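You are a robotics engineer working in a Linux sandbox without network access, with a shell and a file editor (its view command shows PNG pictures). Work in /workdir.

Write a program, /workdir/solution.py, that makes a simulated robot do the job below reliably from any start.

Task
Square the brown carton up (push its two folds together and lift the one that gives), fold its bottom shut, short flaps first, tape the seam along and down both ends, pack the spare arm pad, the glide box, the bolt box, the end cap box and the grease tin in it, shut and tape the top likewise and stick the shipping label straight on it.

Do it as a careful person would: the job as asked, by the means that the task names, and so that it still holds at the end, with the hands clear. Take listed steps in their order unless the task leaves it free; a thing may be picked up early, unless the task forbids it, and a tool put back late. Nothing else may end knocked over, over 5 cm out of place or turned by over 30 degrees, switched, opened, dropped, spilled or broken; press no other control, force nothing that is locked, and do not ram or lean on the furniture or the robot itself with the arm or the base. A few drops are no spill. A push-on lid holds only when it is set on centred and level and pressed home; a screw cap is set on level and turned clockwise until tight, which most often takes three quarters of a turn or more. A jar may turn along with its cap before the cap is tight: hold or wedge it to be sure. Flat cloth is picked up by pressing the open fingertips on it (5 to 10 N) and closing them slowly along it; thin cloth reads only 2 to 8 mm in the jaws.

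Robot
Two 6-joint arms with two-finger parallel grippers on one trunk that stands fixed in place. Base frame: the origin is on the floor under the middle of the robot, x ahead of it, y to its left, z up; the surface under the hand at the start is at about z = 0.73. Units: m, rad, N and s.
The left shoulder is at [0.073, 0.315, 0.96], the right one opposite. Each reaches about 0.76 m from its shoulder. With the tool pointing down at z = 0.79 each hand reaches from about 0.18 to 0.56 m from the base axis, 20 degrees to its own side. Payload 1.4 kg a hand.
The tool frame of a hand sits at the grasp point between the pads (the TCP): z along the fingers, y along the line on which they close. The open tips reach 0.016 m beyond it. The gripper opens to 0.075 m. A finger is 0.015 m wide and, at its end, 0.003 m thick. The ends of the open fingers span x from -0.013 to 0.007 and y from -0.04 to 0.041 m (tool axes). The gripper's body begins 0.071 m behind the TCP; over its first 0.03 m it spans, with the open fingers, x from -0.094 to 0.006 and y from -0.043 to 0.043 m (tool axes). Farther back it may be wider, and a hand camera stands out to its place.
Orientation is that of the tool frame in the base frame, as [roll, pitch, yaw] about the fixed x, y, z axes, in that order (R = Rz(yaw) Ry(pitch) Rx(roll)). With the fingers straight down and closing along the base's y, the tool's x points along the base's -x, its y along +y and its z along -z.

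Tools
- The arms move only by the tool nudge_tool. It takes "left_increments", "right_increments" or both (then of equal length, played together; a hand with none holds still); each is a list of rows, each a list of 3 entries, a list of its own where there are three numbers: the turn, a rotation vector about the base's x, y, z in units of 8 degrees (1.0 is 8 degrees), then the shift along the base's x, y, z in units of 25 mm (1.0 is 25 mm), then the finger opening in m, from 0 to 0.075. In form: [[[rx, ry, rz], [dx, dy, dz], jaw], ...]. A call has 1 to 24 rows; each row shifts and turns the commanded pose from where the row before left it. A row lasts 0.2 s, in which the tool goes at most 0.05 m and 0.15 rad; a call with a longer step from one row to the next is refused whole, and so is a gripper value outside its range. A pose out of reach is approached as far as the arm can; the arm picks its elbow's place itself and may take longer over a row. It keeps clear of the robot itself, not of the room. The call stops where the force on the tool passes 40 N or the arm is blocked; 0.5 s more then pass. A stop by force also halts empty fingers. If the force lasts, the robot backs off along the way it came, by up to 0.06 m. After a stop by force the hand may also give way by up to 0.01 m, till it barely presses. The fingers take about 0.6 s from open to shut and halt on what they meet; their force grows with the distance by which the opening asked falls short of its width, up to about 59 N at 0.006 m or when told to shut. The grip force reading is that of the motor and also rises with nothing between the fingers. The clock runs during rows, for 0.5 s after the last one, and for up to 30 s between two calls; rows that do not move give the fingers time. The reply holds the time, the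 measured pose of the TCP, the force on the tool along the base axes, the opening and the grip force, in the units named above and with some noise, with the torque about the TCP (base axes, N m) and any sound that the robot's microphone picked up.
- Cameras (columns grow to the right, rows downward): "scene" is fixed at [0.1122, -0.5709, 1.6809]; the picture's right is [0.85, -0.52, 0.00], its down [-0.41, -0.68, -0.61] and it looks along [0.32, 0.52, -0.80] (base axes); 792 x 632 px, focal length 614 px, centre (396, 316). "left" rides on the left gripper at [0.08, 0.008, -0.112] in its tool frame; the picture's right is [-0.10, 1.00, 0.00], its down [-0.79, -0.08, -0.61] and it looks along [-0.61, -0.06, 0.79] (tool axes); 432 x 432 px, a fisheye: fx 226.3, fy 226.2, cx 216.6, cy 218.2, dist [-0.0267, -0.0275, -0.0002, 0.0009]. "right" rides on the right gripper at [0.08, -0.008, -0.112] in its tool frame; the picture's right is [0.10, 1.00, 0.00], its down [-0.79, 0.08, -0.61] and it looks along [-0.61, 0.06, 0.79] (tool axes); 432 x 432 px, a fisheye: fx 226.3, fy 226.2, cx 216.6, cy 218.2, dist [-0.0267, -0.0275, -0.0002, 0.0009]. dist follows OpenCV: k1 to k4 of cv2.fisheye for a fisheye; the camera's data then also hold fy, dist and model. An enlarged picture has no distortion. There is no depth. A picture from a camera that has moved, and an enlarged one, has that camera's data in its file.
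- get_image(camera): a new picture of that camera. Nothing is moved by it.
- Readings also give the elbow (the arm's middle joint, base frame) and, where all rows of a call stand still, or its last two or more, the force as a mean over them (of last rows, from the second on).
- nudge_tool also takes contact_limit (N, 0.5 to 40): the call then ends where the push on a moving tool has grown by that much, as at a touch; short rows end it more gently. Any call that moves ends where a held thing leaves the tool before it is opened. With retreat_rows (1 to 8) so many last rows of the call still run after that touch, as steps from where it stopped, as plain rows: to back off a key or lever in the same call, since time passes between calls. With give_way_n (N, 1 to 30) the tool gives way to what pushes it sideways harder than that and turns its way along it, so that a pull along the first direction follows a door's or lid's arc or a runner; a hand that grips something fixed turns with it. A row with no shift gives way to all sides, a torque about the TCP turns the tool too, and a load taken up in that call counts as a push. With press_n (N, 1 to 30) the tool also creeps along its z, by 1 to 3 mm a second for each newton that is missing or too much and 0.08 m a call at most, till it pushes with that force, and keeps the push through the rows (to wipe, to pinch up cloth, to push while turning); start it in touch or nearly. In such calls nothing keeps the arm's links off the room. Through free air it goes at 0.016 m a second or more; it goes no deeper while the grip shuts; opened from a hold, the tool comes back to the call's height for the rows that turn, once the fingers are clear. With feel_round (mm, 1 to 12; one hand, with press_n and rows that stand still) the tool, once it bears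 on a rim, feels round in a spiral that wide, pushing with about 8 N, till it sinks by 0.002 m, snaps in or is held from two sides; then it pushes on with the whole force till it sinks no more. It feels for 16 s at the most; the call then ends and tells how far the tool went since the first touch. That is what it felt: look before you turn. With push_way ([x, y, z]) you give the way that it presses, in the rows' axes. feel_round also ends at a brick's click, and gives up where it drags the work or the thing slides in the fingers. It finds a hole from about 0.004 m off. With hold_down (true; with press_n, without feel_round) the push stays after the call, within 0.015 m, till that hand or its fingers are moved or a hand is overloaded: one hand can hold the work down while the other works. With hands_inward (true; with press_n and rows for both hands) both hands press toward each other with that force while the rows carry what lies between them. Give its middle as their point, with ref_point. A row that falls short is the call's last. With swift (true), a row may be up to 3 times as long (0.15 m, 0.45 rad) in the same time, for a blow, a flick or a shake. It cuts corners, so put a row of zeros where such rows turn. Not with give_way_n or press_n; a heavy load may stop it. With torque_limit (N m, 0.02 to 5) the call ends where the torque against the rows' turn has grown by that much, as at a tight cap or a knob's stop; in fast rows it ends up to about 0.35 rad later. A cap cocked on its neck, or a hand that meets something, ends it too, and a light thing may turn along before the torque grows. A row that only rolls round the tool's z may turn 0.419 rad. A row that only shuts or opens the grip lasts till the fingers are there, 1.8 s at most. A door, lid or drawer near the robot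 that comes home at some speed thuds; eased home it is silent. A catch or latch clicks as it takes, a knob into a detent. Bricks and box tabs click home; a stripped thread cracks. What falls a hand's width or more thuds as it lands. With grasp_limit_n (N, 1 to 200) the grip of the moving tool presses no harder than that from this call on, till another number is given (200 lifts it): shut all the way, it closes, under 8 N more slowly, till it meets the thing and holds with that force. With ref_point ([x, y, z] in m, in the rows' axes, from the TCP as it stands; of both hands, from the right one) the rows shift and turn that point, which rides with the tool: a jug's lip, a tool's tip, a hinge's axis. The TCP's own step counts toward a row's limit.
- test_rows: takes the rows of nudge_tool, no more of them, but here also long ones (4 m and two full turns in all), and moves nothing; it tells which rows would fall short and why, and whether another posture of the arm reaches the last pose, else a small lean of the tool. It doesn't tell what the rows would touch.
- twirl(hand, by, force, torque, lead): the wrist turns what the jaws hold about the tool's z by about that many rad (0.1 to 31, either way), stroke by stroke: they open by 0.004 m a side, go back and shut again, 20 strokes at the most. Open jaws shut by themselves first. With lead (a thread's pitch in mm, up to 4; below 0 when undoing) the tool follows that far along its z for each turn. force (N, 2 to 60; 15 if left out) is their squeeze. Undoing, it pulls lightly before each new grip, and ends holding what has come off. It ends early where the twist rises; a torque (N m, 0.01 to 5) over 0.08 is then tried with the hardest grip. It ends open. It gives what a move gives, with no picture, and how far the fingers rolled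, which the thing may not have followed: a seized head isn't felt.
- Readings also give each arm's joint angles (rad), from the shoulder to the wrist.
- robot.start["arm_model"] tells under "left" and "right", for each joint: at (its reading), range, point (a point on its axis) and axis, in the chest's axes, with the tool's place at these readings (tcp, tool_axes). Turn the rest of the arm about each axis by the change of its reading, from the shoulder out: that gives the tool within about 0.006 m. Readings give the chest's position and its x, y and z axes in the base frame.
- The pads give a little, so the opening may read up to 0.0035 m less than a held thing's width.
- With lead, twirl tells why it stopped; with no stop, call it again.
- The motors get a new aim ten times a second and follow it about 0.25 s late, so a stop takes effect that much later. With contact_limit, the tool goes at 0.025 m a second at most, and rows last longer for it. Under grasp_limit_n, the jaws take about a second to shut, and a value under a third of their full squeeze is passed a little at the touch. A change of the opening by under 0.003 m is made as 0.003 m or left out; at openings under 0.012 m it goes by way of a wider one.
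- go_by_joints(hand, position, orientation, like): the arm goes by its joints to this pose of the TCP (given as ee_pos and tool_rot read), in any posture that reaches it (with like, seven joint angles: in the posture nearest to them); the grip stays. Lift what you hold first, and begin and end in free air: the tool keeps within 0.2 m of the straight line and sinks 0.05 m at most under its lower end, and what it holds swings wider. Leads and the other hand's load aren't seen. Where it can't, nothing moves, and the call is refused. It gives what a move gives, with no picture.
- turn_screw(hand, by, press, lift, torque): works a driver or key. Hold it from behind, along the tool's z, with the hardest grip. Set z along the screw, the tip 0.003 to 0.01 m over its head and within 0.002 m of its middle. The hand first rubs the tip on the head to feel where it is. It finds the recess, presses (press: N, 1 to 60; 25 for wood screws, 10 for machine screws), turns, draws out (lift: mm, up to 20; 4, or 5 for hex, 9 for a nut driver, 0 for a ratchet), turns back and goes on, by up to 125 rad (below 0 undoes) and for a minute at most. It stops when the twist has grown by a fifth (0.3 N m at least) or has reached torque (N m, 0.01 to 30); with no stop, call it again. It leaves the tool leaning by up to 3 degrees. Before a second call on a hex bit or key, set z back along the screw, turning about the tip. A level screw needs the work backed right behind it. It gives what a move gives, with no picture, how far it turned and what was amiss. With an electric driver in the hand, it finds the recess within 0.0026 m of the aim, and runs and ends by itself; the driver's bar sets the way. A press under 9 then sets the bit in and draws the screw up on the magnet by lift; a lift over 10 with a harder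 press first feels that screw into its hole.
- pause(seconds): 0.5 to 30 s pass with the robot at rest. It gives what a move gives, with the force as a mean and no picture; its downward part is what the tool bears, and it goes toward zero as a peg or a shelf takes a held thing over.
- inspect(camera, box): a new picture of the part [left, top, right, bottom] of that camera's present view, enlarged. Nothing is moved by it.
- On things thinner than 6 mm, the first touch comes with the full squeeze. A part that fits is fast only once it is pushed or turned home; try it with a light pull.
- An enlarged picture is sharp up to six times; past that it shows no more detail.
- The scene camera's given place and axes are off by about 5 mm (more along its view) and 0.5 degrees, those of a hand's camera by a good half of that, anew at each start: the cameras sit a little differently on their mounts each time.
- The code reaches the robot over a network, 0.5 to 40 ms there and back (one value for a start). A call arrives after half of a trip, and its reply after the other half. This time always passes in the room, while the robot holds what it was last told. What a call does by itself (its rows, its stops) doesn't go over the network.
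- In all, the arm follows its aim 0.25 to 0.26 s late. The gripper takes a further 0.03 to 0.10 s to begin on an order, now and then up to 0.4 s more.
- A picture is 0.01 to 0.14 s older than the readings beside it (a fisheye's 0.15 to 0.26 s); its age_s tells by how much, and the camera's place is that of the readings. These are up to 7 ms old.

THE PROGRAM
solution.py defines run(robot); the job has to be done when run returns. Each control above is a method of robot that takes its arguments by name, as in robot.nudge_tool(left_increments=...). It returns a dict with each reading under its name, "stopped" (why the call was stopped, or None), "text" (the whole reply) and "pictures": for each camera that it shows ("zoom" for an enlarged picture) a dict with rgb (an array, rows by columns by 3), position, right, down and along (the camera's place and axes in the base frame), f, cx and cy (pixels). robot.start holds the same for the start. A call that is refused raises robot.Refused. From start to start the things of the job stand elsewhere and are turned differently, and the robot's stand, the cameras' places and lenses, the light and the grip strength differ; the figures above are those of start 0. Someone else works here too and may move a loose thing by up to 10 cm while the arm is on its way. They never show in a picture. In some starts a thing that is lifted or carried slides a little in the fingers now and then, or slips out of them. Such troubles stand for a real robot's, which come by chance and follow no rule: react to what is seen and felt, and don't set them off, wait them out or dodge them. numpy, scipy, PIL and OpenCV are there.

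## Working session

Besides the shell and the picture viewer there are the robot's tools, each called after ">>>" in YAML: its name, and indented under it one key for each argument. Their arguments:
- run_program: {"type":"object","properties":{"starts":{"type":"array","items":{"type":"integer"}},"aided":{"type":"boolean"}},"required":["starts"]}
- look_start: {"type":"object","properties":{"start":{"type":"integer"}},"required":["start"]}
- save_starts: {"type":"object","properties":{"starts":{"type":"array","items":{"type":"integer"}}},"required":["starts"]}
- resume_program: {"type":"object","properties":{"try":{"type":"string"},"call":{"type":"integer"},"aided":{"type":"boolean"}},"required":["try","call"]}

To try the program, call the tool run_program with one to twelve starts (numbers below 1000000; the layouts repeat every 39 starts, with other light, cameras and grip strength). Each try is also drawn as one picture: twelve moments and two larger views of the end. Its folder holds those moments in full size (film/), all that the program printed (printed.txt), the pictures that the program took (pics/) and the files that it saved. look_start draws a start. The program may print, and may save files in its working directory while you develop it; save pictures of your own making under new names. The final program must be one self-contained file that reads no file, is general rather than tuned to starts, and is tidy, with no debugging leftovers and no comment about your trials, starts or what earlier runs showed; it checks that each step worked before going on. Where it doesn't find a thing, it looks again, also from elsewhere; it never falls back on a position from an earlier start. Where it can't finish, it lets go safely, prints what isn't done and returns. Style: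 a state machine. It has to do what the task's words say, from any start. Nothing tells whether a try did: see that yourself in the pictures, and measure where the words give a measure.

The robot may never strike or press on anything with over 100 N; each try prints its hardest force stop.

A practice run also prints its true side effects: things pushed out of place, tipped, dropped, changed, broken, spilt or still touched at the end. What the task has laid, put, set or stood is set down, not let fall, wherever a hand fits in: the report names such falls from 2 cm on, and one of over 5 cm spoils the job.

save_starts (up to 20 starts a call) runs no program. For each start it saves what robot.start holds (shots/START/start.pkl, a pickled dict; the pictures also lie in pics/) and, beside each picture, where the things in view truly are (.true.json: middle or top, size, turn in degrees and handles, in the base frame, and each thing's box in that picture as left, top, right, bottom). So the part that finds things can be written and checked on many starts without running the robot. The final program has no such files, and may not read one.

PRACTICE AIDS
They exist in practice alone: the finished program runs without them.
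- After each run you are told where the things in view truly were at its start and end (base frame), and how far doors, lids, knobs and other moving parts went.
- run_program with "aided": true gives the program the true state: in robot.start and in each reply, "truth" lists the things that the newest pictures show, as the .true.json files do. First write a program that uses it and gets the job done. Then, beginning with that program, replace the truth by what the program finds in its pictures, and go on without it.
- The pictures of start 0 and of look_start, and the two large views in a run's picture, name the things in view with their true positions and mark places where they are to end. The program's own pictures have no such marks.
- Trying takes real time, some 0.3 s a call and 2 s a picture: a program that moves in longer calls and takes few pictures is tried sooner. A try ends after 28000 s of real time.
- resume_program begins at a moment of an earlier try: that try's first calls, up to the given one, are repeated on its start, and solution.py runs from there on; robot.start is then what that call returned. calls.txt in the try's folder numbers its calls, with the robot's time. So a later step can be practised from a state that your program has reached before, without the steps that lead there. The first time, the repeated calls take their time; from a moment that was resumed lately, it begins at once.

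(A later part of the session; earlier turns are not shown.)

>>> run_program:
  starts: [20,21,22,23,24,25,26,27]
  aided: true

```text
start 20: the program ran to its end; ended at 364 s after 275 calls; force stops 0; side effects: none; picture: runs/101_start20/film.png
truly, at the start (base frame, m): brown carton middle [0.416, 0.093, 0.732], turned -68.0 degrees; spare arm pad middle [0.364, 0.395, 0.754], turned 84.0 degrees; brown carton inside top [0.374, 0.076, 0.818], turned -68.0 degrees; glide box middle [0.568, 0.333, 0.761], turned 84.0 degrees; bolt box middle [0.473, 0.338, 0.757], turned 84.0 degrees; end cap box middle [0.578, 0.427, 0.759], turned 174.0 degrees; grease tin middle [0.474, 0.433, 0.757], turned 84.0 degrees; shipping label middle [0.49, -0.464, 0.817], turned -87.0 degrees; brown carton front bottom flap middle [0.329, 0.058, 0.732], turned to 0.0 degrees (shut 90.0, open 0.0); brown carton left bottom flap middle [0.319, 0.092, 0.739], turned to 0.0 degrees (shut 90.0, open 0.0); brown carton back bottom flap middle [0.393, -0.1, 0.742], turned to 0.0 degrees (shut 90.0, open 0.0); brown carton right bottom flap middle [0.41, -0.131, 0.735], turned to -0.0 degrees (shut 90.0, open 0.0); brown carton left wall middle [0.402, 0.126, 0.739], turned to 2.0 degrees (shut 90.0, open 0.0); brown carton back wall middle [0.48, -0.064, 0.742], turned to 178.0 degrees (shut 90.0, open 0.0); brown carton right wall middle [0.493, -0.097, 0.735], turned to 2.0 degrees (shut 90.0, open 0.0); teal work t-shirt middle [0.427, 0.672, 0.774], its own corners (two of the hem, then the upper outer ends) [[0.333, 0.664, 0.734], [0.438, 0.692, 0.732], [0.347, 0.544, 0.742], [0.358, 0.732, 0.731]], the middle of its top edge [0.538, 0.64, 0.734], 12%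 lying open
truly, at the end (base frame, m): brown carton middle [0.422, 0.076, 0.866], turned -43.0 degrees; spare arm pad middle [0.364, 0.395, 0.754], turned 84.0 degrees; brown carton inside top [0.481, 0.14, 0.911], turned -43.0 degrees; glide box middle [0.568, 0.333, 0.761], turned 84.0 degrees; bolt box middle [0.473, 0.338, 0.757], turned 84.0 degrees; end cap box middle [0.578, 0.427, 0.759], turned 174.0 degrees; grease tin middle [0.474, 0.433, 0.757], turned 84.0 degrees; shipping label middle [0.49, -0.464, 0.817], turned -87.0 degrees; red tape gun middle [0.334, -0.433, 0.771], turned 47.0 degrees; brown carton left wall middle [0.394, 0.221, 0.866], turned to 87.7 degrees (shut 90.0, open 0.0); brown carton left bottom flap middle [0.425, 0.19, 0.911], turned to 92.9 degrees (shut 90.0, open 0.0); order board middle [0.458, 0.385, 0.736], turned 84.0 degrees; label feeder middle [0.516, -0.463, 0.779], turned -87.0 degrees; packing board middle [0.472, -0.395, 0.736], turned -87.0 degrees; brown carton left top flap middle [0.394, 0.221, 0.777], turned to 0.0 degrees (shut 90.0, open 0.0); brown carton back bottom flap middle [0.534, 0.187, 0.957], turned to 21.9 degrees (shut 90.0, open 0.0)
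truly, parts that move: brown carton front bottom flap turns from 90 (shut) to 0 (open) degrees: 0 at the start, -2.5 to 13.8 on the way, 1.4 at the end; brown carton left bottom flap turns from 90 (shut) to 0 (open) degrees: 0 at the start, 0 to 153 on the way, 92.9 at the end; brown carton back bottom flap turns from 90 (shut) to 0 (open) degrees: 0 at the start, -2.5 to 49 on the way, 21.9 at the end; brown carton right bottom flap turns from 90 (shut) to 0 (open) degrees: -0 at the start, -1.2 to 146.1 on the way, 88.8 at the end; brown carton left wall turns from 90 (shut) to 0 (open) degrees: 2 at the start, 2 to 135 on the way, 87.7 at the end; brown carton back wall turns from 90 (shut) to 0 (open) degrees: 178 at the start, 45 to 178 on the way, 92.3 at the end; brown carton right wall turns from 90 (shut) to 0 (open) degrees: 2 at the start, 2 to 135 on the way, 87.7 at the end; brown carton left top flap turns from 90 (shut) to 0 (open) degrees: 0 at the start, 0 to 0 on the way, 0 at the end
fold_long: a long flap got away from under the fingertips
fold_long: a hand can't reach its place
fold_long: a hand can't reach its place
fold_long: a hand can't reach its place
fold_long: a hand can't reach its place
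Not done: fold the bottom shut, tape the bottom, pack the spare arm pad, pack the glide box, pack the bolt box, pack the end cap box, pack the grease tin, put the order board back, fold the top shut, tape the top, put the tape gun back, stick the label on.

start 21: the program ran to its end; ended at 1152 s after 846 calls; force stops 0; side effects: none; picture: runs/101_start21/film.png
truly, at the start (base frame, m): spare arm pad middle [0.625, 0.454, 0.754], turned -78.0 degrees; brown carton inside top [0.465, 0.149, 0.818], turned -105.0 degrees; glide box middle [0.411, 0.449, 0.761], turned -78.0 degrees; bolt box middle [0.503, 0.474, 0.757], turned -78.0 degrees; end cap box middle [0.431, 0.356, 0.759], turned 12.0 degrees; grease tin middle [0.533, 0.383, 0.757], turned -78.0 degrees; shipping label middle [0.574, -0.388, 0.817], turned -94.0 degrees; brown carton back bottom flap middle [0.373, -0.002, 0.742], turned to 0.0 degrees (shut 90.0, open 0.0); brown carton right bottom flap middle [0.367, -0.037, 0.735], turned to -0.0 degrees (shut 90.0, open 0.0); brown carton back wall middle [0.463, -0.027, 0.742], turned to 178.0 degrees (shut 90.0, open 0.0); brown carton right wall middle [0.454, -0.061, 0.735], turned to 2.0 degrees (shut 90.0, open 0.0); brown carton front bottom flap middle [0.418, 0.162, 0.732], turned to 0.0 degrees (shut 90.0, open 0.0); brown carton left bottom flap middle [0.431, 0.195, 0.739], turned to 0.0 degrees (shut 90.0, open 0.0); brown carton back top flap middle [0.554, -0.052, 0.742], turned to 0.0 degrees (shut 90.0, open 0.0); brown carton right top flap middle [0.541, -0.085, 0.735], turned to -0.0 degrees (shut 90.0, open 0.0); brown carton left wall middle [0.518, 0.171, 0.739], turned to 2.0 degrees (shut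 90.0, open 0.0)
truly, at the end (base frame, m): brown carton middle [0.496, -0.046, 0.782], turned -168.0 degrees; shipping label middle [0.485, -0.009, 0.835], turned -79.0 degrees; order board middle [0.531, 0.434, 0.736], turned -80.0 degrees; label feeder middle [0.601, -0.39, 0.779], turned -94.0 degrees; packing board middle [0.564, -0.317, 0.736], turned -94.0 degrees; brown carton back wall middle [0.456, 0.123, 0.782], turned to 91.3 degrees (shut 90.0, open 0.0); red tape gun middle [0.565, -0.23, 0.771], turned -2.0 degrees; brown carton back top flap middle [0.465, 0.081, 0.833], turned to 90.3 degrees (shut 90.0, open 0.0); teal work t-shirt middle [0.527, 0.722, 0.774], its own corners (two of the hem, then the upper outer ends) [[0.433, 0.714, 0.734], [0.538, 0.742, 0.732], [0.447, 0.594, 0.742], [0.458, 0.782, 0.731]], the middle of its top edge [0.638, 0.69, 0.734], 12% lying open; brown carton right top flap middle [0.399, 0.023, 0.827], turned to 92.5 degrees (shut 90.0, open 0.0)
truly, parts that move: brown carton back bottom flap turns from 90 (shut) to 0 (open) degrees: 0 at the start, -2.1 to 90.3 on the way, 90 at the end; brown carton right bottom flap turns from 90 (shut) to 0 (open) degrees: -0 at the start, -1.5 to 151.6 on the way, 89.7 at the end; brown carton back wall turns from 90 (shut) to 0 (open) degrees: 178 at the start, 45 to 178 on the way, 91.3 at the end; brown carton right wall turns from 90 (shut) to 0 (open) degrees: 2 at the start, 2 to 135 on the way, 88.7 at the end; brown carton front bottom flap turns from 90 (shut) to 0 (open) degrees: 0 at the start, -1.5 to 90.4 on the way, 90 at the end; brown carton left bottom flap turns from 90 (shut) to 0 (open) degrees: 0 at the start, -0.1 to 154.6 on the way, 89.7 at the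 end; brown carton back top flap turns from 90 (shut) to 0 (open) degrees: 0 at the start, -1.8 to 90.4 on the way, 90.3 at the end; brown carton right top flap turns from 90 (shut) to 0 (open) degrees: -0 at the start, -0 to 151.9 on the way, 92.5 at the end
The job is done.

start 22: the program ran to its end; ended at 1096 s after 801 calls; force stops 0; side effects: none; picture: runs/101_start22/film.png
truly, at the start (base frame, m): brown carton middle [0.447, 0.102, 0.732], turned -88.0 degrees; spare arm pad middle [0.604, 0.356, 0.754], turned -102.0 degrees; brown carton inside top [0.402, 0.1, 0.818], turned -88.0 degrees; glide box middle [0.407, 0.438, 0.761], turned -102.0 degrees; bolt box middle [0.501, 0.423, 0.757], turned -102.0 degrees; end cap box middle [0.388, 0.344, 0.759], turned -12.0 degrees; grease tin middle [0.492, 0.328, 0.757], turned -102.0 degrees; shipping label middle [0.514, -0.461, 0.817], turned -98.0 degrees; brown carton back bottom flap middle [0.358, -0.071, 0.742], turned to 0.0 degrees (shut 90.0, open 0.0); brown carton front bottom flap middle [0.353, 0.099, 0.732], turned to 0.0 degrees (shut 90.0, open 0.0); brown carton back wall middle [0.452, -0.068, 0.742], turned to 178.0 degrees (shut 90.0, open 0.0); brown carton left bottom flap middle [0.356, 0.134, 0.739], turned to 0.0 degrees (shut 90.0, open 0.0); brown carton left wall middle [0.446, 0.137, 0.739], turned to 2.0 degrees (shut 90.0, open 0.0); brown carton back top flap middle [0.546, -0.065, 0.742], turned to 0.0 degrees (shut 90.0, open 0.0); order board middle [0.511, 0.375, 0.736], turned -102.0 degrees; brown carton front top flap middle [0.54, 0.104, 0.732], turned to 0.0 degrees (shut 90.0, open 0.0)
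truly, at the end (base frame, m): brown carton middle [0.492, -0.069, 0.782], turned -169.0 degrees; shipping label middle [0.481, -0.033, 0.835], turned -82.0 degrees; label feeder middle [0.54, -0.465, 0.779], turned -98.0 degrees; packing board middle [0.509, -0.39, 0.736], turned -98.0 degrees; red tape gun middle [0.513, -0.305, 0.771], turned -7.0 degrees; order board middle [0.52, 0.378, 0.736], turned -102.0 degrees; teal work t-shirt middle [0.477, 0.672, 0.774], its own corners (two of the hem, then the upper outer ends) [[0.383, 0.664, 0.734], [0.488, 0.692, 0.732], [0.397, 0.544, 0.742], [0.408, 0.732, 0.731]], the middle of its top edge [0.588, 0.64, 0.734], 12% lying open; brown carton back wall middle [0.456, 0.101, 0.782], turned to 91.4 degrees (shut 90.0, open 0.0); brown carton back top flap middle [0.464, 0.059, 0.833], turned to 90.3 degrees (shut 90.0, open 0.0)
truly, parts that move: brown carton back bottom flap turns from 90 (shut) to 0 (open) degrees: 0 at the start, 0 to 90.3 on the way, 90 at the end; brown carton front bottom flap turns from 90 (shut) to 0 (open) degrees: 0 at the start, 0 to 90.3 on the way, 90 at the end; brown carton back wall turns from 90 (shut) to 0 (open) degrees: 178 at the start, 45 to 178 on the way, 91.4 at the end; brown carton left bottom flap turns from 90 (shut) to 0 (open) degrees: 0 at the start, -1.2 to 149.6 on the way, 89.7 at the end; brown carton left wall turns from 90 (shut) to 0 (open) degrees: 2 at the start, 2 to 135 on the way, 88.6 at the end; brown carton back top flap turns from 90 (shut) to 0 (open) degrees: 0 at the start, -1.2 to 90.5 on the way, 90.3 at the end; brown carton front top flap turns from 90 (shut) to 0 (open) degrees: 0 at the start, -1.8 to 90.4 on the way, 90.3 at the end; brown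 carton right bottom flap turns from 90 (shut) to 0 (open) degrees: -0 at the start, -0.2 to 148 on the way, 89.7 at the end
The job is done.

start 23: the program ran to its end; ended at 1432 s after 1056 calls; force stops 0; side effects: none; picture: runs/101_start23/film.png
truly, at the start (base frame, m): spare arm pad middle [0.607, 0.45, 0.754], turned -86.0 degrees; brown carton inside top [0.448, 0.167, 0.818], turned -76.0 degrees; glide box middle [0.395, 0.473, 0.761], turned -86.0 degrees; bolt box middle [0.489, 0.486, 0.757], turned -86.0 degrees; end cap box middle [0.402, 0.378, 0.759], turned 4.0 degrees; grease tin middle [0.506, 0.392, 0.757], turned -86.0 degrees; shipping label middle [0.577, -0.386, 0.817], turned -94.0 degrees; brown carton back bottom flap middle [0.441, -0.01, 0.742], turned to 0.0 degrees (shut 90.0, open 0.0); brown carton front bottom flap middle [0.401, 0.155, 0.732], turned to 0.0 degrees (shut 90.0, open 0.0); brown carton left bottom flap middle [0.396, 0.19, 0.739], turned to 0.0 degrees (shut 90.0, open 0.0); brown carton right bottom flap middle [0.453, -0.043, 0.735], turned to -0.0 degrees (shut 90.0, open 0.0); brown carton back wall middle [0.532, 0.013, 0.742], turned to 178.0 degrees (shut 90.0, open 0.0); brown carton left wall middle [0.483, 0.212, 0.739], turned to 2.0 degrees (shut 90.0, open 0.0); brown carton right wall middle [0.541, -0.022, 0.735], turned to 2.0 degrees (shut 90.0, open 0.0); order board middle [0.513, 0.442, 0.736], turned -86.0 degrees; brown carton left top flap middle [0.571, 0.233, 0.739], turned to 0.0 degrees (shut 90.0, open 0.0)
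truly, at the end (base frame, m): brown carton middle [0.494, -0.041, 0.782], turned -168.0 degrees; shipping label middle [0.481, 0.002, 0.835], turned -78.0 degrees; order board middle [0.513, 0.445, 0.736], turned -87.0 degrees; label feeder middle [0.603, -0.387, 0.779], turned -94.0 degrees; packing board middle [0.567, -0.315, 0.736], turned -94.0 degrees; brown carton back wall middle [0.454, 0.128, 0.782], turned to 91.4 degrees (shut 90.0, open 0.0); brown carton back top flap middle [0.463, 0.086, 0.833], turned to 90.3 degrees (shut 90.0, open 0.0); red tape gun middle [0.568, -0.228, 0.771], turned -4.0 degrees; teal work t-shirt middle [0.527, 0.723, 0.774], its own corners (two of the hem, then the upper outer ends) [[0.433, 0.714, 0.734], [0.537, 0.742, 0.732], [0.446, 0.594, 0.742], [0.458, 0.782, 0.731]], the middle of its top edge [0.637, 0.69, 0.734], 12% lying open; brown carton right top flap middle [0.397, 0.028, 0.827], turned to 93.2 degrees (shut 90.0, open 0.0)
truly, parts that move: brown carton back bottom flap turns from 90 (shut) to 0 (open) degrees: 0 at the start, -2.8 to 90.3 on the way, 90 at the end; brown carton front bottom flap turns from 90 (shut) to 0 (open) degrees: 0 at the start, -1.8 to 90.4 on the way, 90 at the end; brown carton left bottom flap turns from 90 (shut) to 0 (open) degrees: 0 at the start, -1 to 153.4 on the way, 89.7 at the end; brown carton right bottom flap turns from 90 (shut) to 0 (open) degrees: -0 at the start, -0.5 to 145.2 on the way, 89.7 at the end; brown carton back wall turns from 90 (shut) to 0 (open) degrees: 178 at the start, 45 to 178 on the way, 91.4 at the end; brown carton left wall turns from 90 (shut) to 0 (open) degrees: 2 at the start, 2 to 95.4 on the way, 88.6 at the end; brown carton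 right wall turns from 90 (shut) to 0 (open) degrees: 2 at the start, 2 to 135 on the way, 88.6 at the end; brown carton left top flap turns from 90 (shut) to 0 (open) degrees: 0 at the start, 0 to 141.1 on the way, 90.2 at the end
tape: the tape didn't stick all the way
tape: the tape didn't stick all the way
The job is done.

start 24: the program ran to its end; ended at 1152 s after 834 calls; force stops 1, the hardest at 40 N; side effects: none; picture: runs/101_start24/film.png
truly, at the start (base frame, m): brown carton middle [0.419, 0.076, 0.732], turned -101.0 degrees; spare arm pad middle [0.572, 0.393, 0.754], turned -77.0 degrees; brown carton inside top [0.375, 0.084, 0.818], turned -101.0 degrees; glide box middle [0.358, 0.385, 0.761], turned -77.0 degrees; bolt box middle [0.449, 0.411, 0.757], turned -77.0 degrees; end cap box middle [0.379, 0.292, 0.759], turned 13.0 degrees; grease tin middle [0.481, 0.321, 0.757], turned -77.0 degrees; shipping label middle [0.511, -0.444, 0.817], turned -96.0 degrees; brown carton back bottom flap middle [0.296, -0.074, 0.742], turned to 0.0 degrees (shut 90.0, open 0.0); brown carton right bottom flap middle [0.293, -0.109, 0.735], turned to -0.0 degrees (shut 90.0, open 0.0); brown carton back wall middle [0.388, -0.091, 0.742], turned to 178.0 degrees (shut 90.0, open 0.0); brown carton front bottom flap middle [0.327, 0.093, 0.732], turned to 0.0 degrees (shut 90.0, open 0.0); brown carton left bottom flap middle [0.337, 0.127, 0.739], turned to 0.0 degrees (shut 90.0, open 0.0); brown carton left wall middle [0.426, 0.11, 0.739], turned to 2.0 degrees (shut 90.0, open 0.0); brown carton back top flap middle [0.48, -0.108, 0.742], turned to 0.0 degrees (shut 90.0, open 0.0); brown carton front top flap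 middle [0.511, 0.059, 0.732], turned to 0.0 degrees (shut 90.0, open 0.0)
truly, at the end (base frame, m): brown carton middle [0.49, -0.063, 0.782], turned -171.0 degrees; shipping label middle [0.484, -0.02, 0.835], turned -82.0 degrees; label feeder middle [0.537, -0.447, 0.779], turned -96.0 degrees; order board middle [0.479, 0.372, 0.736], turned -77.0 degrees; packing board middle [0.504, -0.372, 0.736], turned -96.0 degrees; red tape gun middle [0.51, -0.286, 0.771], turned -6.0 degrees; teal work t-shirt middle [0.477, 0.672, 0.774], its own corners (two of the hem, then the upper outer ends) [[0.383, 0.664, 0.734], [0.488, 0.692, 0.732], [0.397, 0.544, 0.742], [0.408, 0.732, 0.731]], the middle of its top edge [0.588, 0.64, 0.734], 12% lying open; brown carton back wall middle [0.459, 0.108, 0.782], turned to 91.4 degrees (shut 90.0, open 0.0); brown carton back top flap middle [0.466, 0.065, 0.833], turned to 90.3 degrees (shut 90.0, open 0.0)
truly, parts that move: brown carton back bottom flap turns from 90 (shut) to 0 (open) degrees: 0 at the start, -2.2 to 90.3 on the way, 90 at the end; brown carton right bottom flap turns from 90 (shut) to 0 (open) degrees: -0 at the start, -0 to 151.1 on the way, 89.7 at the end; brown carton back wall turns from 90 (shut) to 0 (open) degrees: 178 at the start, 45 to 178 on the way, 91.4 at the end; brown carton front bottom flap turns from 90 (shut) to 0 (open) degrees: 0 at the start, -2.3 to 90.4 on the way, 90 at the end; brown carton left bottom flap turns from 90 (shut) to 0 (open) degrees: 0 at the start, -2.5 to 152.6 on the way, 89.7 at the end; brown carton left wall turns from 90 (shut) to 0 (open) degrees: 2 at the start, 2 to 134.7 on the way, 88.6 at the end; brown carton back top flap turns from 90 (shut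) to 0 (open) degrees: 0 at the start, -2.3 to 90.4 on the way, 90.3 at the end; brown carton front top flap turns from 90 (shut) to 0 (open) degrees: 0 at the start, -0.5 to 90.4 on the way, 90.3 at the end
square_up: stopped in row 8 (right hand): the force on the tool passed its limit at 40 N (the readings are from after the stop); the commanded pose is now the measured one
pack: a hand fell short of its place
pack: the jaws don't get round the spare arm pad
The job is done.

start 25: the program ran to its end; ended at 1145 s after 815 calls; force stops 0; side effects: none; picture: runs/101_start25/film.png
truly, at the start (base frame, m): spare arm pad middle [0.515, 0.364, 0.754], turned 85.0 degrees; brown carton inside top [0.448, 0.097, 0.818], turned -91.0 degrees; glide box middle [0.72, 0.304, 0.761], turned 85.0 degrees; bolt box middle [0.625, 0.308, 0.757], turned 85.0 degrees; end cap box middle [0.729, 0.399, 0.759], turned 175.0 degrees; grease tin middle [0.624, 0.404, 0.757], turned 85.0 degrees; shipping label middle [0.51, -0.457, 0.817], turned -98.0 degrees; brown carton back bottom flap middle [0.395, -0.072, 0.742], turned to 0.0 degrees (shut 90.0, open 0.0); brown carton right bottom flap middle [0.398, -0.107, 0.735], turned to -0.0 degrees (shut 90.0, open 0.0); brown carton front bottom flap middle [0.399, 0.098, 0.732], turned to 0.0 degrees (shut 90.0, open 0.0); brown carton left bottom flap middle [0.404, 0.133, 0.739], turned to 0.0 degrees (shut 90.0, open 0.0); brown carton back wall middle [0.489, -0.074, 0.742], turned to 178.0 degrees (shut 90.0, open 0.0); brown carton right wall middle [0.488, -0.109, 0.735], turned to 2.0 degrees (shut 90.0, open 0.0); brown carton left wall middle [0.493, 0.131, 0.739], turned to 2.0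 degrees (shut 90.0, open 0.0); order board middle [0.609, 0.355, 0.736], turned 85.0 degrees; brown carton left top flap middle [0.583, 0.129, 0.739], turned to 0.0 degrees (shut 90.0, open 0.0)
truly, at the end (base frame, m): brown carton middle [0.497, -0.069, 0.782], turned -169.0 degrees; shipping label middle [0.487, -0.03, 0.835], turned -81.0 degrees; label feeder middle [0.536, -0.46, 0.779], turned -98.0 degrees; packing board middle [0.505, -0.385, 0.736], turned -98.0 degrees; red tape gun middle [0.51, -0.299, 0.771], turned -8.0 degrees; teal work t-shirt middle [0.477, 0.672, 0.774], its own corners (two of the hem, then the upper outer ends) [[0.383, 0.664, 0.734], [0.488, 0.692, 0.732], [0.397, 0.544, 0.742], [0.408, 0.732, 0.731]], the middle of its top edge [0.588, 0.64, 0.734], 12% lying open; order board middle [0.597, 0.356, 0.736], turned 84.0 degrees; brown carton back wall middle [0.46, 0.101, 0.782], turned to 91.4 degrees (shut 90.0, open 0.0); brown carton back top flap middle [0.468, 0.059, 0.833], turned to 90.3 degrees (shut 90.0, open 0.0)
truly, parts that move: brown carton back bottom flap turns from 90 (shut) to 0 (open) degrees: 0 at the start, -1.6 to 90.4 on the way, 90 at the end; brown carton right bottom flap turns from 90 (shut) to 0 (open) degrees: -0 at the start, -0.7 to 150.7 on the way, 89.7 at the end; brown carton front bottom flap turns from 90 (shut) to 0 (open) degrees: 0 at the start, -1.5 to 90.4 on the way, 90 at the end; brown carton left bottom flap turns from 90 (shut) to 0 (open) degrees: 0 at the start, 0 to 155.1 on the way, 89.7 at the end; brown carton back wall turns from 90 (shut) to 0 (open) degrees: 178 at the start, 45 to 178 on the way, 91.4 at the end; brown carton right wall turns from 90 (shut) to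 0 (open) degrees: 2 at the start, 2 to 135 on the way, 88.6 at the end; brown carton left wall turns from 90 (shut) to 0 (open) degrees: 2 at the start, 2 to 95.7 on the way, 88.6 at the end; brown carton left top flap turns from 90 (shut) to 0 (open) degrees: 0 at the start, 0 to 141.1 on the way, 90.5 at the end
The job is done.

start 26: the program ran to its end; ended at 1267 s after 918 calls; force stops 0; side effects: none; picture: runs/101_start26/film.png
truly, at the start (base frame, m): spare arm pad middle [0.428, 0.4, 0.754], turned 78.0 degrees; brown carton inside top [0.429, 0.068, 0.818], turned -98.0 degrees; glide box middle [0.626, 0.318, 0.761], turned 78.0 degrees; bolt box middle [0.532, 0.333, 0.757], turned 78.0 degrees; end cap box middle [0.645, 0.411, 0.759], turned 168.0 degrees; grease tin middle [0.541, 0.428, 0.757], turned 78.0 degrees; shipping label middle [0.532, -0.481, 0.817], turned -87.0 degrees; red tape gun middle [0.501, -0.327, 0.771], turned 3.0 degrees; packing board middle [0.513, -0.412, 0.736], turned -87.0 degrees; label feeder middle [0.558, -0.479, 0.779], turned -87.0 degrees; brown carton right bottom flap middle [0.357, -0.129, 0.735], turned to -0.0 degrees (shut 90.0, open 0.0); brown carton right wall middle [0.446, -0.141, 0.735], turned to 2.0 degrees (shut 90.0, open 0.0); brown carton back bottom flap middle [0.358, -0.093, 0.742], turned to 0.0 degrees (shut 90.0, open 0.0); brown carton back wall middle [0.451, -0.106, 0.742], turned to 178.0 degrees (shut 90.0, open 0.0); teal work t-shirt middle [0.477, 0.672, 0.774], its own corners (two of the hem, then the upper outer ends) [[0.383, 0.664, 0.734], [0.488, 0.692, 0.732], [0.397, 0.544, 0.742], [0.408, 0.732, 0.731]], the middle of its top edge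 [0.588, 0.64, 0.734], 12% lying open; brown carton back top flap middle [0.544, -0.118, 0.742], turned to 0.0 degrees (shut 90.0, open 0.0)
truly, at the end (base frame, m): brown carton middle [0.493, -0.079, 0.782], turned -170.0 degrees; shipping label middle [0.485, -0.038, 0.835], turned -81.0 degrees; red tape gun middle [0.503, -0.324, 0.771], turned 5.0 degrees; packing board middle [0.513, -0.412, 0.736], turned -87.0 degrees; label feeder middle [0.558, -0.48, 0.779], turned -86.0 degrees; order board middle [0.518, 0.382, 0.736], turned 79.0 degrees; teal work t-shirt middle [0.477, 0.672, 0.774], its own corners (two of the hem, then the upper outer ends) [[0.383, 0.664, 0.734], [0.488, 0.692, 0.732], [0.397, 0.544, 0.742], [0.408, 0.732, 0.731]], the middle of its top edge [0.588, 0.64, 0.734], 12% lying open; brown carton back wall middle [0.461, 0.091, 0.782], turned to 91.3 degrees (shut 90.0, open 0.0); brown carton back top flap middle [0.468, 0.049, 0.833], turned to 90.3 degrees (shut 90.0, open 0.0); brown carton front top flap middle [0.486, -0.037, 0.833], turned to 90.3 degrees (shut 90.0, open 0.0)
truly, parts that move: brown carton right bottom flap turns from 90 (shut) to 0 (open) degrees: -0 at the start, -0 to 148.2 on the way, 89.7 at the end; brown carton right wall turns from 90 (shut) to 0 (open) degrees: 2 at the start, 2 to 135 on the way, 88.7 at the end; brown carton back bottom flap turns from 90 (shut) to 0 (open) degrees: 0 at the start, -3 to 90.3 on the way, 90 at the end; brown carton back wall turns from 90 (shut) to 0 (open) degrees: 178 at the start, 45 to 178 on the way, 91.3 at the end; brown carton back top flap turns from 90 (shut) to 0 (open) degrees: 0 at the start, -0.1 to 90.4 on the way, 90.3 at the end; brown carton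 left bottom flap turns from 90 (shut) to 0 (open) degrees: 0 at the start, -0.9 to 153.9 on the way, 89.7 at the end; brown carton front bottom flap turns from 90 (shut) to 0 (open) degrees: 0 at the start, -1.9 to 90.4 on the way, 90 at the end; brown carton left wall turns from 90 (shut) to 0 (open) degrees: 2 at the start, 2 to 135 on the way, 88.6 at the end
tape: the tape didn't stick all the way
The job is done.

start 27: the program ran to its end; ended at 1151 s after 837 calls; force stops 0; side effects: none; picture: runs/101_start27/film.png
truly, at the start (base frame, m): brown carton middle [0.336, 0.049, 0.732], turned -79.0 degrees; spare arm pad middle [0.649, 0.344, 0.754], turned -90.0 degrees; brown carton inside top [0.292, 0.041, 0.818], turned -79.0 degrees; glide box middle [0.439, 0.383, 0.761], turned -90.0 degrees; bolt box middle [0.534, 0.389, 0.757], turned -90.0 degrees; end cap box middle [0.439, 0.288, 0.759], turned 0.0 degrees; grease tin middle [0.544, 0.294, 0.757], turned -90.0 degrees; shipping label middle [0.48, -0.476, 0.817], turned -90.0 degrees; brown carton back bottom flap middle [0.274, -0.135, 0.742], turned to 0.0 degrees (shut 90.0, open 0.0); brown carton front bottom flap middle [0.243, 0.032, 0.732], turned to 0.0 degrees (shut 90.0, open 0.0); brown carton left bottom flap middle [0.241, 0.067, 0.739], turned to 0.0 degrees (shut 90.0, open 0.0); brown carton back wall middle [0.367, -0.118, 0.742], turned to 178.0 degrees (shut 90.0, open 0.0); brown carton left wall middle [0.329, 0.083, 0.739], turned to 2.0 degrees (shut 90.0, open 0.0); teal work t-shirt middle [0.427, 0.622, 0.774], its own corners (two of the hem, then the upper outer ends) [[0.333, 0.614, 0.734], [0.438, 0.642, 0.732], [0.347, 0.494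, 0.742], [0.358, 0.682, 0.731]], the middle of its top edge [0.538, 0.59, 0.734], 12% lying open; brown carton back top flap middle [0.459, -0.101, 0.742], turned to 0.0 degrees (shut 90.0, open 0.0); brown carton front top flap middle [0.428, 0.066, 0.732], turned to 0.0 degrees (shut 90.0, open 0.0)
truly, at the end (base frame, m): brown carton middle [0.484, -0.096, 0.782], turned -177.0 degrees; shipping label middle [0.48, -0.057, 0.835], turned -88.0 degrees; label feeder middle [0.507, -0.476, 0.779], turned -90.0 degrees; red tape gun middle [0.462, -0.323, 0.771], turned 0.0 degrees; packing board middle [0.467, -0.406, 0.736], turned -90.0 degrees; teal work t-shirt middle [0.427, 0.622, 0.774], its own corners (two of the hem, then the upper outer ends) [[0.333, 0.614, 0.734], [0.438, 0.642, 0.732], [0.347, 0.494, 0.742], [0.358, 0.682, 0.731]], the middle of its top edge [0.538, 0.59, 0.734], 12% lying open; order board middle [0.545, 0.349, 0.736], turned -92.0 degrees; brown carton front top flap middle [0.482, -0.053, 0.833], turned to 90.2 degrees (shut 90.0, open 0.0); brown carton back wall middle [0.47, 0.077, 0.782], turned to 91.3 degrees (shut 90.0, open 0.0); brown carton right top flap middle [0.398, -0.014, 0.828], turned to 91.6 degrees (shut 90.0, open 0.0); brown carton back top flap middle [0.473, 0.034, 0.833], turned to 90.2 degrees (shut 90.0, open 0.0)
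truly, parts that move: brown carton back bottom flap turns from 90 (shut) to 0 (open) degrees: 0 at the start, -3.8 to 90.3 on the way, 90 at the end; brown carton front bottom flap turns from 90 (shut) to 0 (open) degrees: 0 at the start, -3.7 to 90.4 on the way, 90 at the end; brown carton left bottom flap turns from 90 (shut) to 0 (open) degrees: 0 at the start, -0.4 to 153.8 on the way, 89.7 at the end; brown carton back wall turns from 90 (shut) to 0 (open) degrees: 178 at the start, 45 to 178 on the way, 91.3 at the end; brown carton left wall turns from 90 (shut) to 0 (open) degrees: 2 at the start, 2 to 135 on the way, 88.7 at the end; brown carton back top flap turns from 90 (shut) to 0 (open) degrees: 0 at the start, -1.8 to 90.4 on the way, 90.2 at the end; brown carton front top flap turns from 90 (shut) to 0 (open) degrees: 0 at the start, -2.1 to 90.3 on the way, 90.2 at the end; brown carton left top flap turns from 90 (shut) to 0 (open) degrees: 0 at the start, 0 to 141.1 on the way, 90 at the end
The job is done.
```

```bash
cd /workdir; dev/g 101_start20 'stand_up' 210 | cut -c1-210 | head -70
```

```text
138 == stand_up t=174
142 carton met [0.56] at 0.531 0.009 3 open 85 flaps 1/0/-0/1 err [-0. -2. 0.6] -0.2 tilt -0 open 84.3 bot 1/0/0/-0
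149    pinch l dp [-3 1 -5] F [0.4 0.1 0.6] jaw 3.0
149    pinch r dp [0 1 0] F [-0. -0.2 0. ] jaw 3.1
150    carried l dp [ 0 0 -4] F [-0.5 0.3 2.4] jaw 2.9
150    carried r dp [ 0 -1 1] F [-0.2 0. 0. ] jaw 3.0
151    carried T[0.451 0.011 0.889] a[0.65 -0.01 -0.76] b-1 tilt -0 open 90.3 bot 1/1/0/0 F [0 0 2] [0 0 0]
158    carried l dp [2 1 4] F [-0.2 -0.5 -1.7] jaw 2.7
158    carried r dp [ 0 0 10] F [ 0.1 0.2 -1.6] jaw 3.0
159    carried T[0.421 0.009 0.870] a[0.03 -0.00 -1.00] b55 tilt -1 open 89.0 bot 1/0/0/-0 F [ 0 0 -2] [ 0 0 -2]
164 carton met [0.59] at 0.421 0.010 55 open 89 flaps 2/0/-0/0 err [-2.5 0.6 0.6] 0.2 tilt -0 open 88.9 bot 1/0/-0/-0
164 == fold_short t=216
168 carton met [0.61] at 0.419 0.006 55 open 88 flaps 3/0/-0/0 err [-4. -3. 0.7] 0.3 tilt 0 open 88.9 bot 1/0/-0/-0
171    stroke 18 18 tips 17 11 reach 58 71 T[0.428 0.006 0.869] a[0.02 -0.02 -1.00] b55 tilt -1 open 86.8 bot 1/10/-0/12 F [ 2 -1 1] [-3 3 -3]
173    stroke 45 45 tips 43 36 reach 58 60 T[0.426 0.007 0.866] b54 tilt 0 open 84.4 bot -2/37/-1/36 F [ 3 -2 -2] [-3 2 -4]
175    stroke 75 75 tips 74 68 reach 57 60 T[0.429 0.009 0.866] b54 tilt -0 open 86.5 bot -2/66/-2/66 F [ 2 0 -4] [ 0 2 -7]
177    stroke 110 110 tips 111 107 reach 57 59 T[0.433 0.014 0.866] b53 tilt 0 open 87.9 bot -2/109/-2/104 F [ 0 2 -2] [ 2 0 -5]
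179    stroke 140 140 tips 134 133 reach 60 50 T[0.434 0.014 0.866] b55 tilt 0 open 87.4 bot -1/138/-2/125 F [-2 2 -2] [ 2 -1 -5]
181    bend 145 145 T[0.434 0.014 0.866] b55 tilt 0 open 87.4 bot -1/150/-2/136 F [-2 2 -1] [ 2 -1 -5]
183    bend 148 151 T[0.434 0.014 0.866] b55 tilt 0 open 87.4 bot -1/153/-2/142 F [-2 2 -2] [ 2 -1 -3]
185    held T[0.434 0.014 0.866] b55 tilt 0 open 87.4 bot -1/153/-1/146 F [-2 2 -1] [ 2 -1 -4]
191 carton met [0.63] at 0.432 0.009 53 open 88 flaps -0/92/-2/92 err [-3. -1. 1.] -0.3 tilt -0 open 87.7 bot -2/94/-1/146
191 long flap was -2.01 got [-2.4] met [0.86 0.90]
191 long flap was -0.06 got [29.5] met [0.35 0.53]
191 == fold_long t=276
195 carton met [0.61] at 0.432 0.011 53 open 88 flaps 29/92/-4/92 err [-2.6 0.8 0.7] -0.5 tilt -0 open 87.7 bot -2/94/-1/93
198    stroke 16 10 tips 12 42 reach 69 36 T[0.446 0.026 0.866] b56 tilt 0 open 87.7 bot 14/94/22/92 F [-4 -5 0] [ 2 5 -3]
200    stroke 34 10 tips 33 42 reach 62 36 T[0.445 0.031 0.866] b59 tilt 0 open 87.7 bot 12/94/43/89 F [-4 -5 -1] [ 2 4 -2]
204    stroke 30 16 tips 26 48 reach 54 54 T[0.460 0.038 0.866] b58 tilt 0 open 87.7 bot 12/94/47/89 top -0/0/3/0 F [-3 -5 -4] [ 2 5 -2]
206    stroke 30 50 tips 28 51 reach 52 52 T[0.460 0.038 0.866] b58 tilt 0 open 87.7 bot 12/94/49/89 top -0/0/3/0 F [-3 -3 -3] [ 3 5 -3]
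210    stroke 32 48 tips 48 57 reach 78 70 T[0.476 0.063 0.867] b55 tilt 0 open 87.8 bot 1/93/23/89 F [-2 0 1] [ 1 1 -1]
212    stroke 50 52 tips 72 62 reach 78 69 T[0.479 0.065 0.866] b55 tilt -0 open 87.7 bot 1/93/23/89 F [ 1 -1 -2] [ 0 1 -1]
214    stroke 70 70 tips 96 80 reach 71 62 T[0.483 0.079 0.866] b59 tilt 0 open 87.8 bot 1/93/23/89 F [ 0 -1 -1] [ 0 2 -2]
216    stroke 90 90 tips 97 89 reach 64 68 T[0.487 0.079 0.866] b61 tilt 0 open 87.7 bot 6/93/23/89 F [ 3 -3 -9] [-2 2 -5]
222 carton met [0.16 0.54] at 0.481 0.136 47 open 88 flaps 48/93/49/91 err [-1.4 -0.6 0.8] -0.3 tilt 0 open 87.7 bot 1/93/22/89
222 long flap was 49.14 got [22.5] met [0.39 0.76]
222 long flap was 47.59 got [2.] met [0.34 0.77]
223    TROUBLE fold_long a long flap got away from under the fingertips T[0.482 0.136 0.866] b47 tilt 0 open 87.7 bot 1/93/22/89 F [0 0 3] [0 0 1]
223 == recover t=319
231 carton met [0.72] at 0.481 0.137 47 open 88 flaps 4/94/23/91 err [-1.2 0.5 0.8] -0.3 tilt 0 open 87.7 bot 1/93/22/89
231 long flap was 22.98 got [22.9] met [0.75 0.75]
231 long flap was 4.04 got [1.6] met [0.71 0.74]
234 carton met [0.71] at 0.481 0.137 47 open 88 flaps 4/94/23/92 err [-1.1 0.5 0.8] -0.3 tilt 0 open 87.7 bot 1/93/22/89
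234 == fold_long t=329
235    TROUBLE fold_long a hand can't reach its place T[0.482 0.136 0.866] b47 tilt 0 open 87.7 bot 1/93/22/89 F [0 0 3] [0 0 1]
235 == recover t=329
243 carton met [0.71] at 0.480 0.137 47 open 88 flaps 5/94/23/92 err [-1.9 0.7 0.8] -0.4 tilt 0 open 87.7 bot 1/93/22/89
243 long flap was 22.80 got [22.6] met [0.77 0.78]
243 long flap was 4.64 got [1.9] met [0.71 0.73]
246 carton met [0.72] at 0.480 0.137 47 open 88 flaps 5/94/23/93 err [-2.1 0.4 0.8] -0.4 tilt 0 open 87.7 bot 1/93/22/89
246 == fold_long t=338
247    TROUBLE fold_long a hand can't reach its place T[0.482 0.136 0.866] b47 tilt 0 open 87.7 bot 1/93/22/89 F [0 0 3] [0 0 1]
247 == recover t=338
255 carton met [0.74] at 0.480 0.136 47 open 88 flaps 3/93/23/90 err [-1.9 -0.2 0.8] -0.4 tilt 0 open 87.7 bot 1/93/22/89
255 long flap was 22.54 got [22.4] met [0.77 0.80]
255 long flap was 3.20 got [2.6] met [0.74 0.76]
258 carton met [0.72] at 0.480 0.136 47 open 88 flaps 3/93/23/90 err [-1.8 -0.2 0.8] -0.4 tilt 0 open 87.7 bot 1/93/22/89
258 == fold_long t=347
259    TROUBLE fold_long a hand can't reach its place T[0.482 0.136 0.866] b47 tilt 0 open 87.7 bot 1/93/22/89 F [0 0 3] [0 0 1]
259 == recover t=347
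267 carton met [0.73] at 0.480 0.136 47 open 88 flaps 3/92/22/90 err [-2. -0.5 0.8] -0.3 tilt 0 open 87.7 bot 1/93/22/89
267 long flap was 22.40 got [22.4] met [0.73 0.73]
267 long flap was 2.69 got [2.6] met [0.73 0.73]
270 carton met [0.71] at 0.480 0.136 47 open 88 flaps 3/93/22/90 err [-2. -0.6 0.8] -0.3 tilt 0 open 87.7 bot 1/93/22/89
270 == fold_long t=356
271    TROUBLE fold_long a hand can't reach its place T[0.482 0.136 0.866] b47 tilt 0 open 87.7 bot 1/93/22/89 F [0 0 2] [0 0 0]
271 == give_up t=356
275 == None t=364 rss 297
```

>>> save_starts:
  starts: [20,21,22,23,24,25,26,27]

```text
shots/20: start.pkl, pics/000_scene.true.json, pics/000_right.true.json, pics/000_left.true.json
shots/21: start.pkl, pics/000_scene.true.json, pics/000_right.true.json, pics/000_left.true.json
shots/22: start.pkl, pics/000_scene.true.json, pics/000_right.true.json, pics/000_left.true.json
shots/23: start.pkl, pics/000_scene.true.json, pics/000_right.true.json, pics/000_left.true.json
shots/24: start.pkl, pics/000_scene.true.json, pics/000_right.true.json, pics/000_left.true.json
shots/25: start.pkl, pics/000_scene.true.json, pics/000_right.true.json, pics/000_left.true.json
shots/26: start.pkl, pics/000_scene.true.json, pics/000_right.true.json, pics/000_left.true.json
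shots/27: start.pkl, pics/000_scene.true.json, pics/000_right.true.json, pics/000_left.true.json
```

```bash
cd /workdir; ls runs/101_start20/n01[89]*; cat dev/o; dev/o 620 3 101_start20/n0191_carton:p012
```

```text
runs/101_start20/n0191_carton.pkl
runs/101_start20/n0195_carton.pkl
#!/usr/bin/env python3
# o size cols RUN/nNNNN[:plain] ...: what was found, over the pictures of a note
__name__='x'
exec(open('/workdir/dev/t14.py').read())
ims=[]; s=int(sys.argv[1])
for a in sys.argv[3:]:
    a,_,o=a.partition(':'); f=sorted(glob.glob('/workdir/runs/'+a+'*.pkl'))[-1]; j,V,st=state_at(f); d=pickle.load(open(f,'rb'))
    name=d['thing'][0] if d['thing'] else 'carton'
    parts=[] if 'p' in o else placed(d['thing'][1],SHAPES[name]) if d['thing'] else Carton(*d['found']).parts()
    for k,v in enumerate(V):
        if any(c.isdigit() for c in o) and str(k) not in o: continue
        im=draw2(v,v.rgb,parts,j.eyes.parts(name)); ims.append(cv2.resize(im,None,fx=s/max(im.shape),fy=s/max(im.shape),interpolation=cv2.INTER_AREA))
sheet(ims,int(sys.argv[2]))
```

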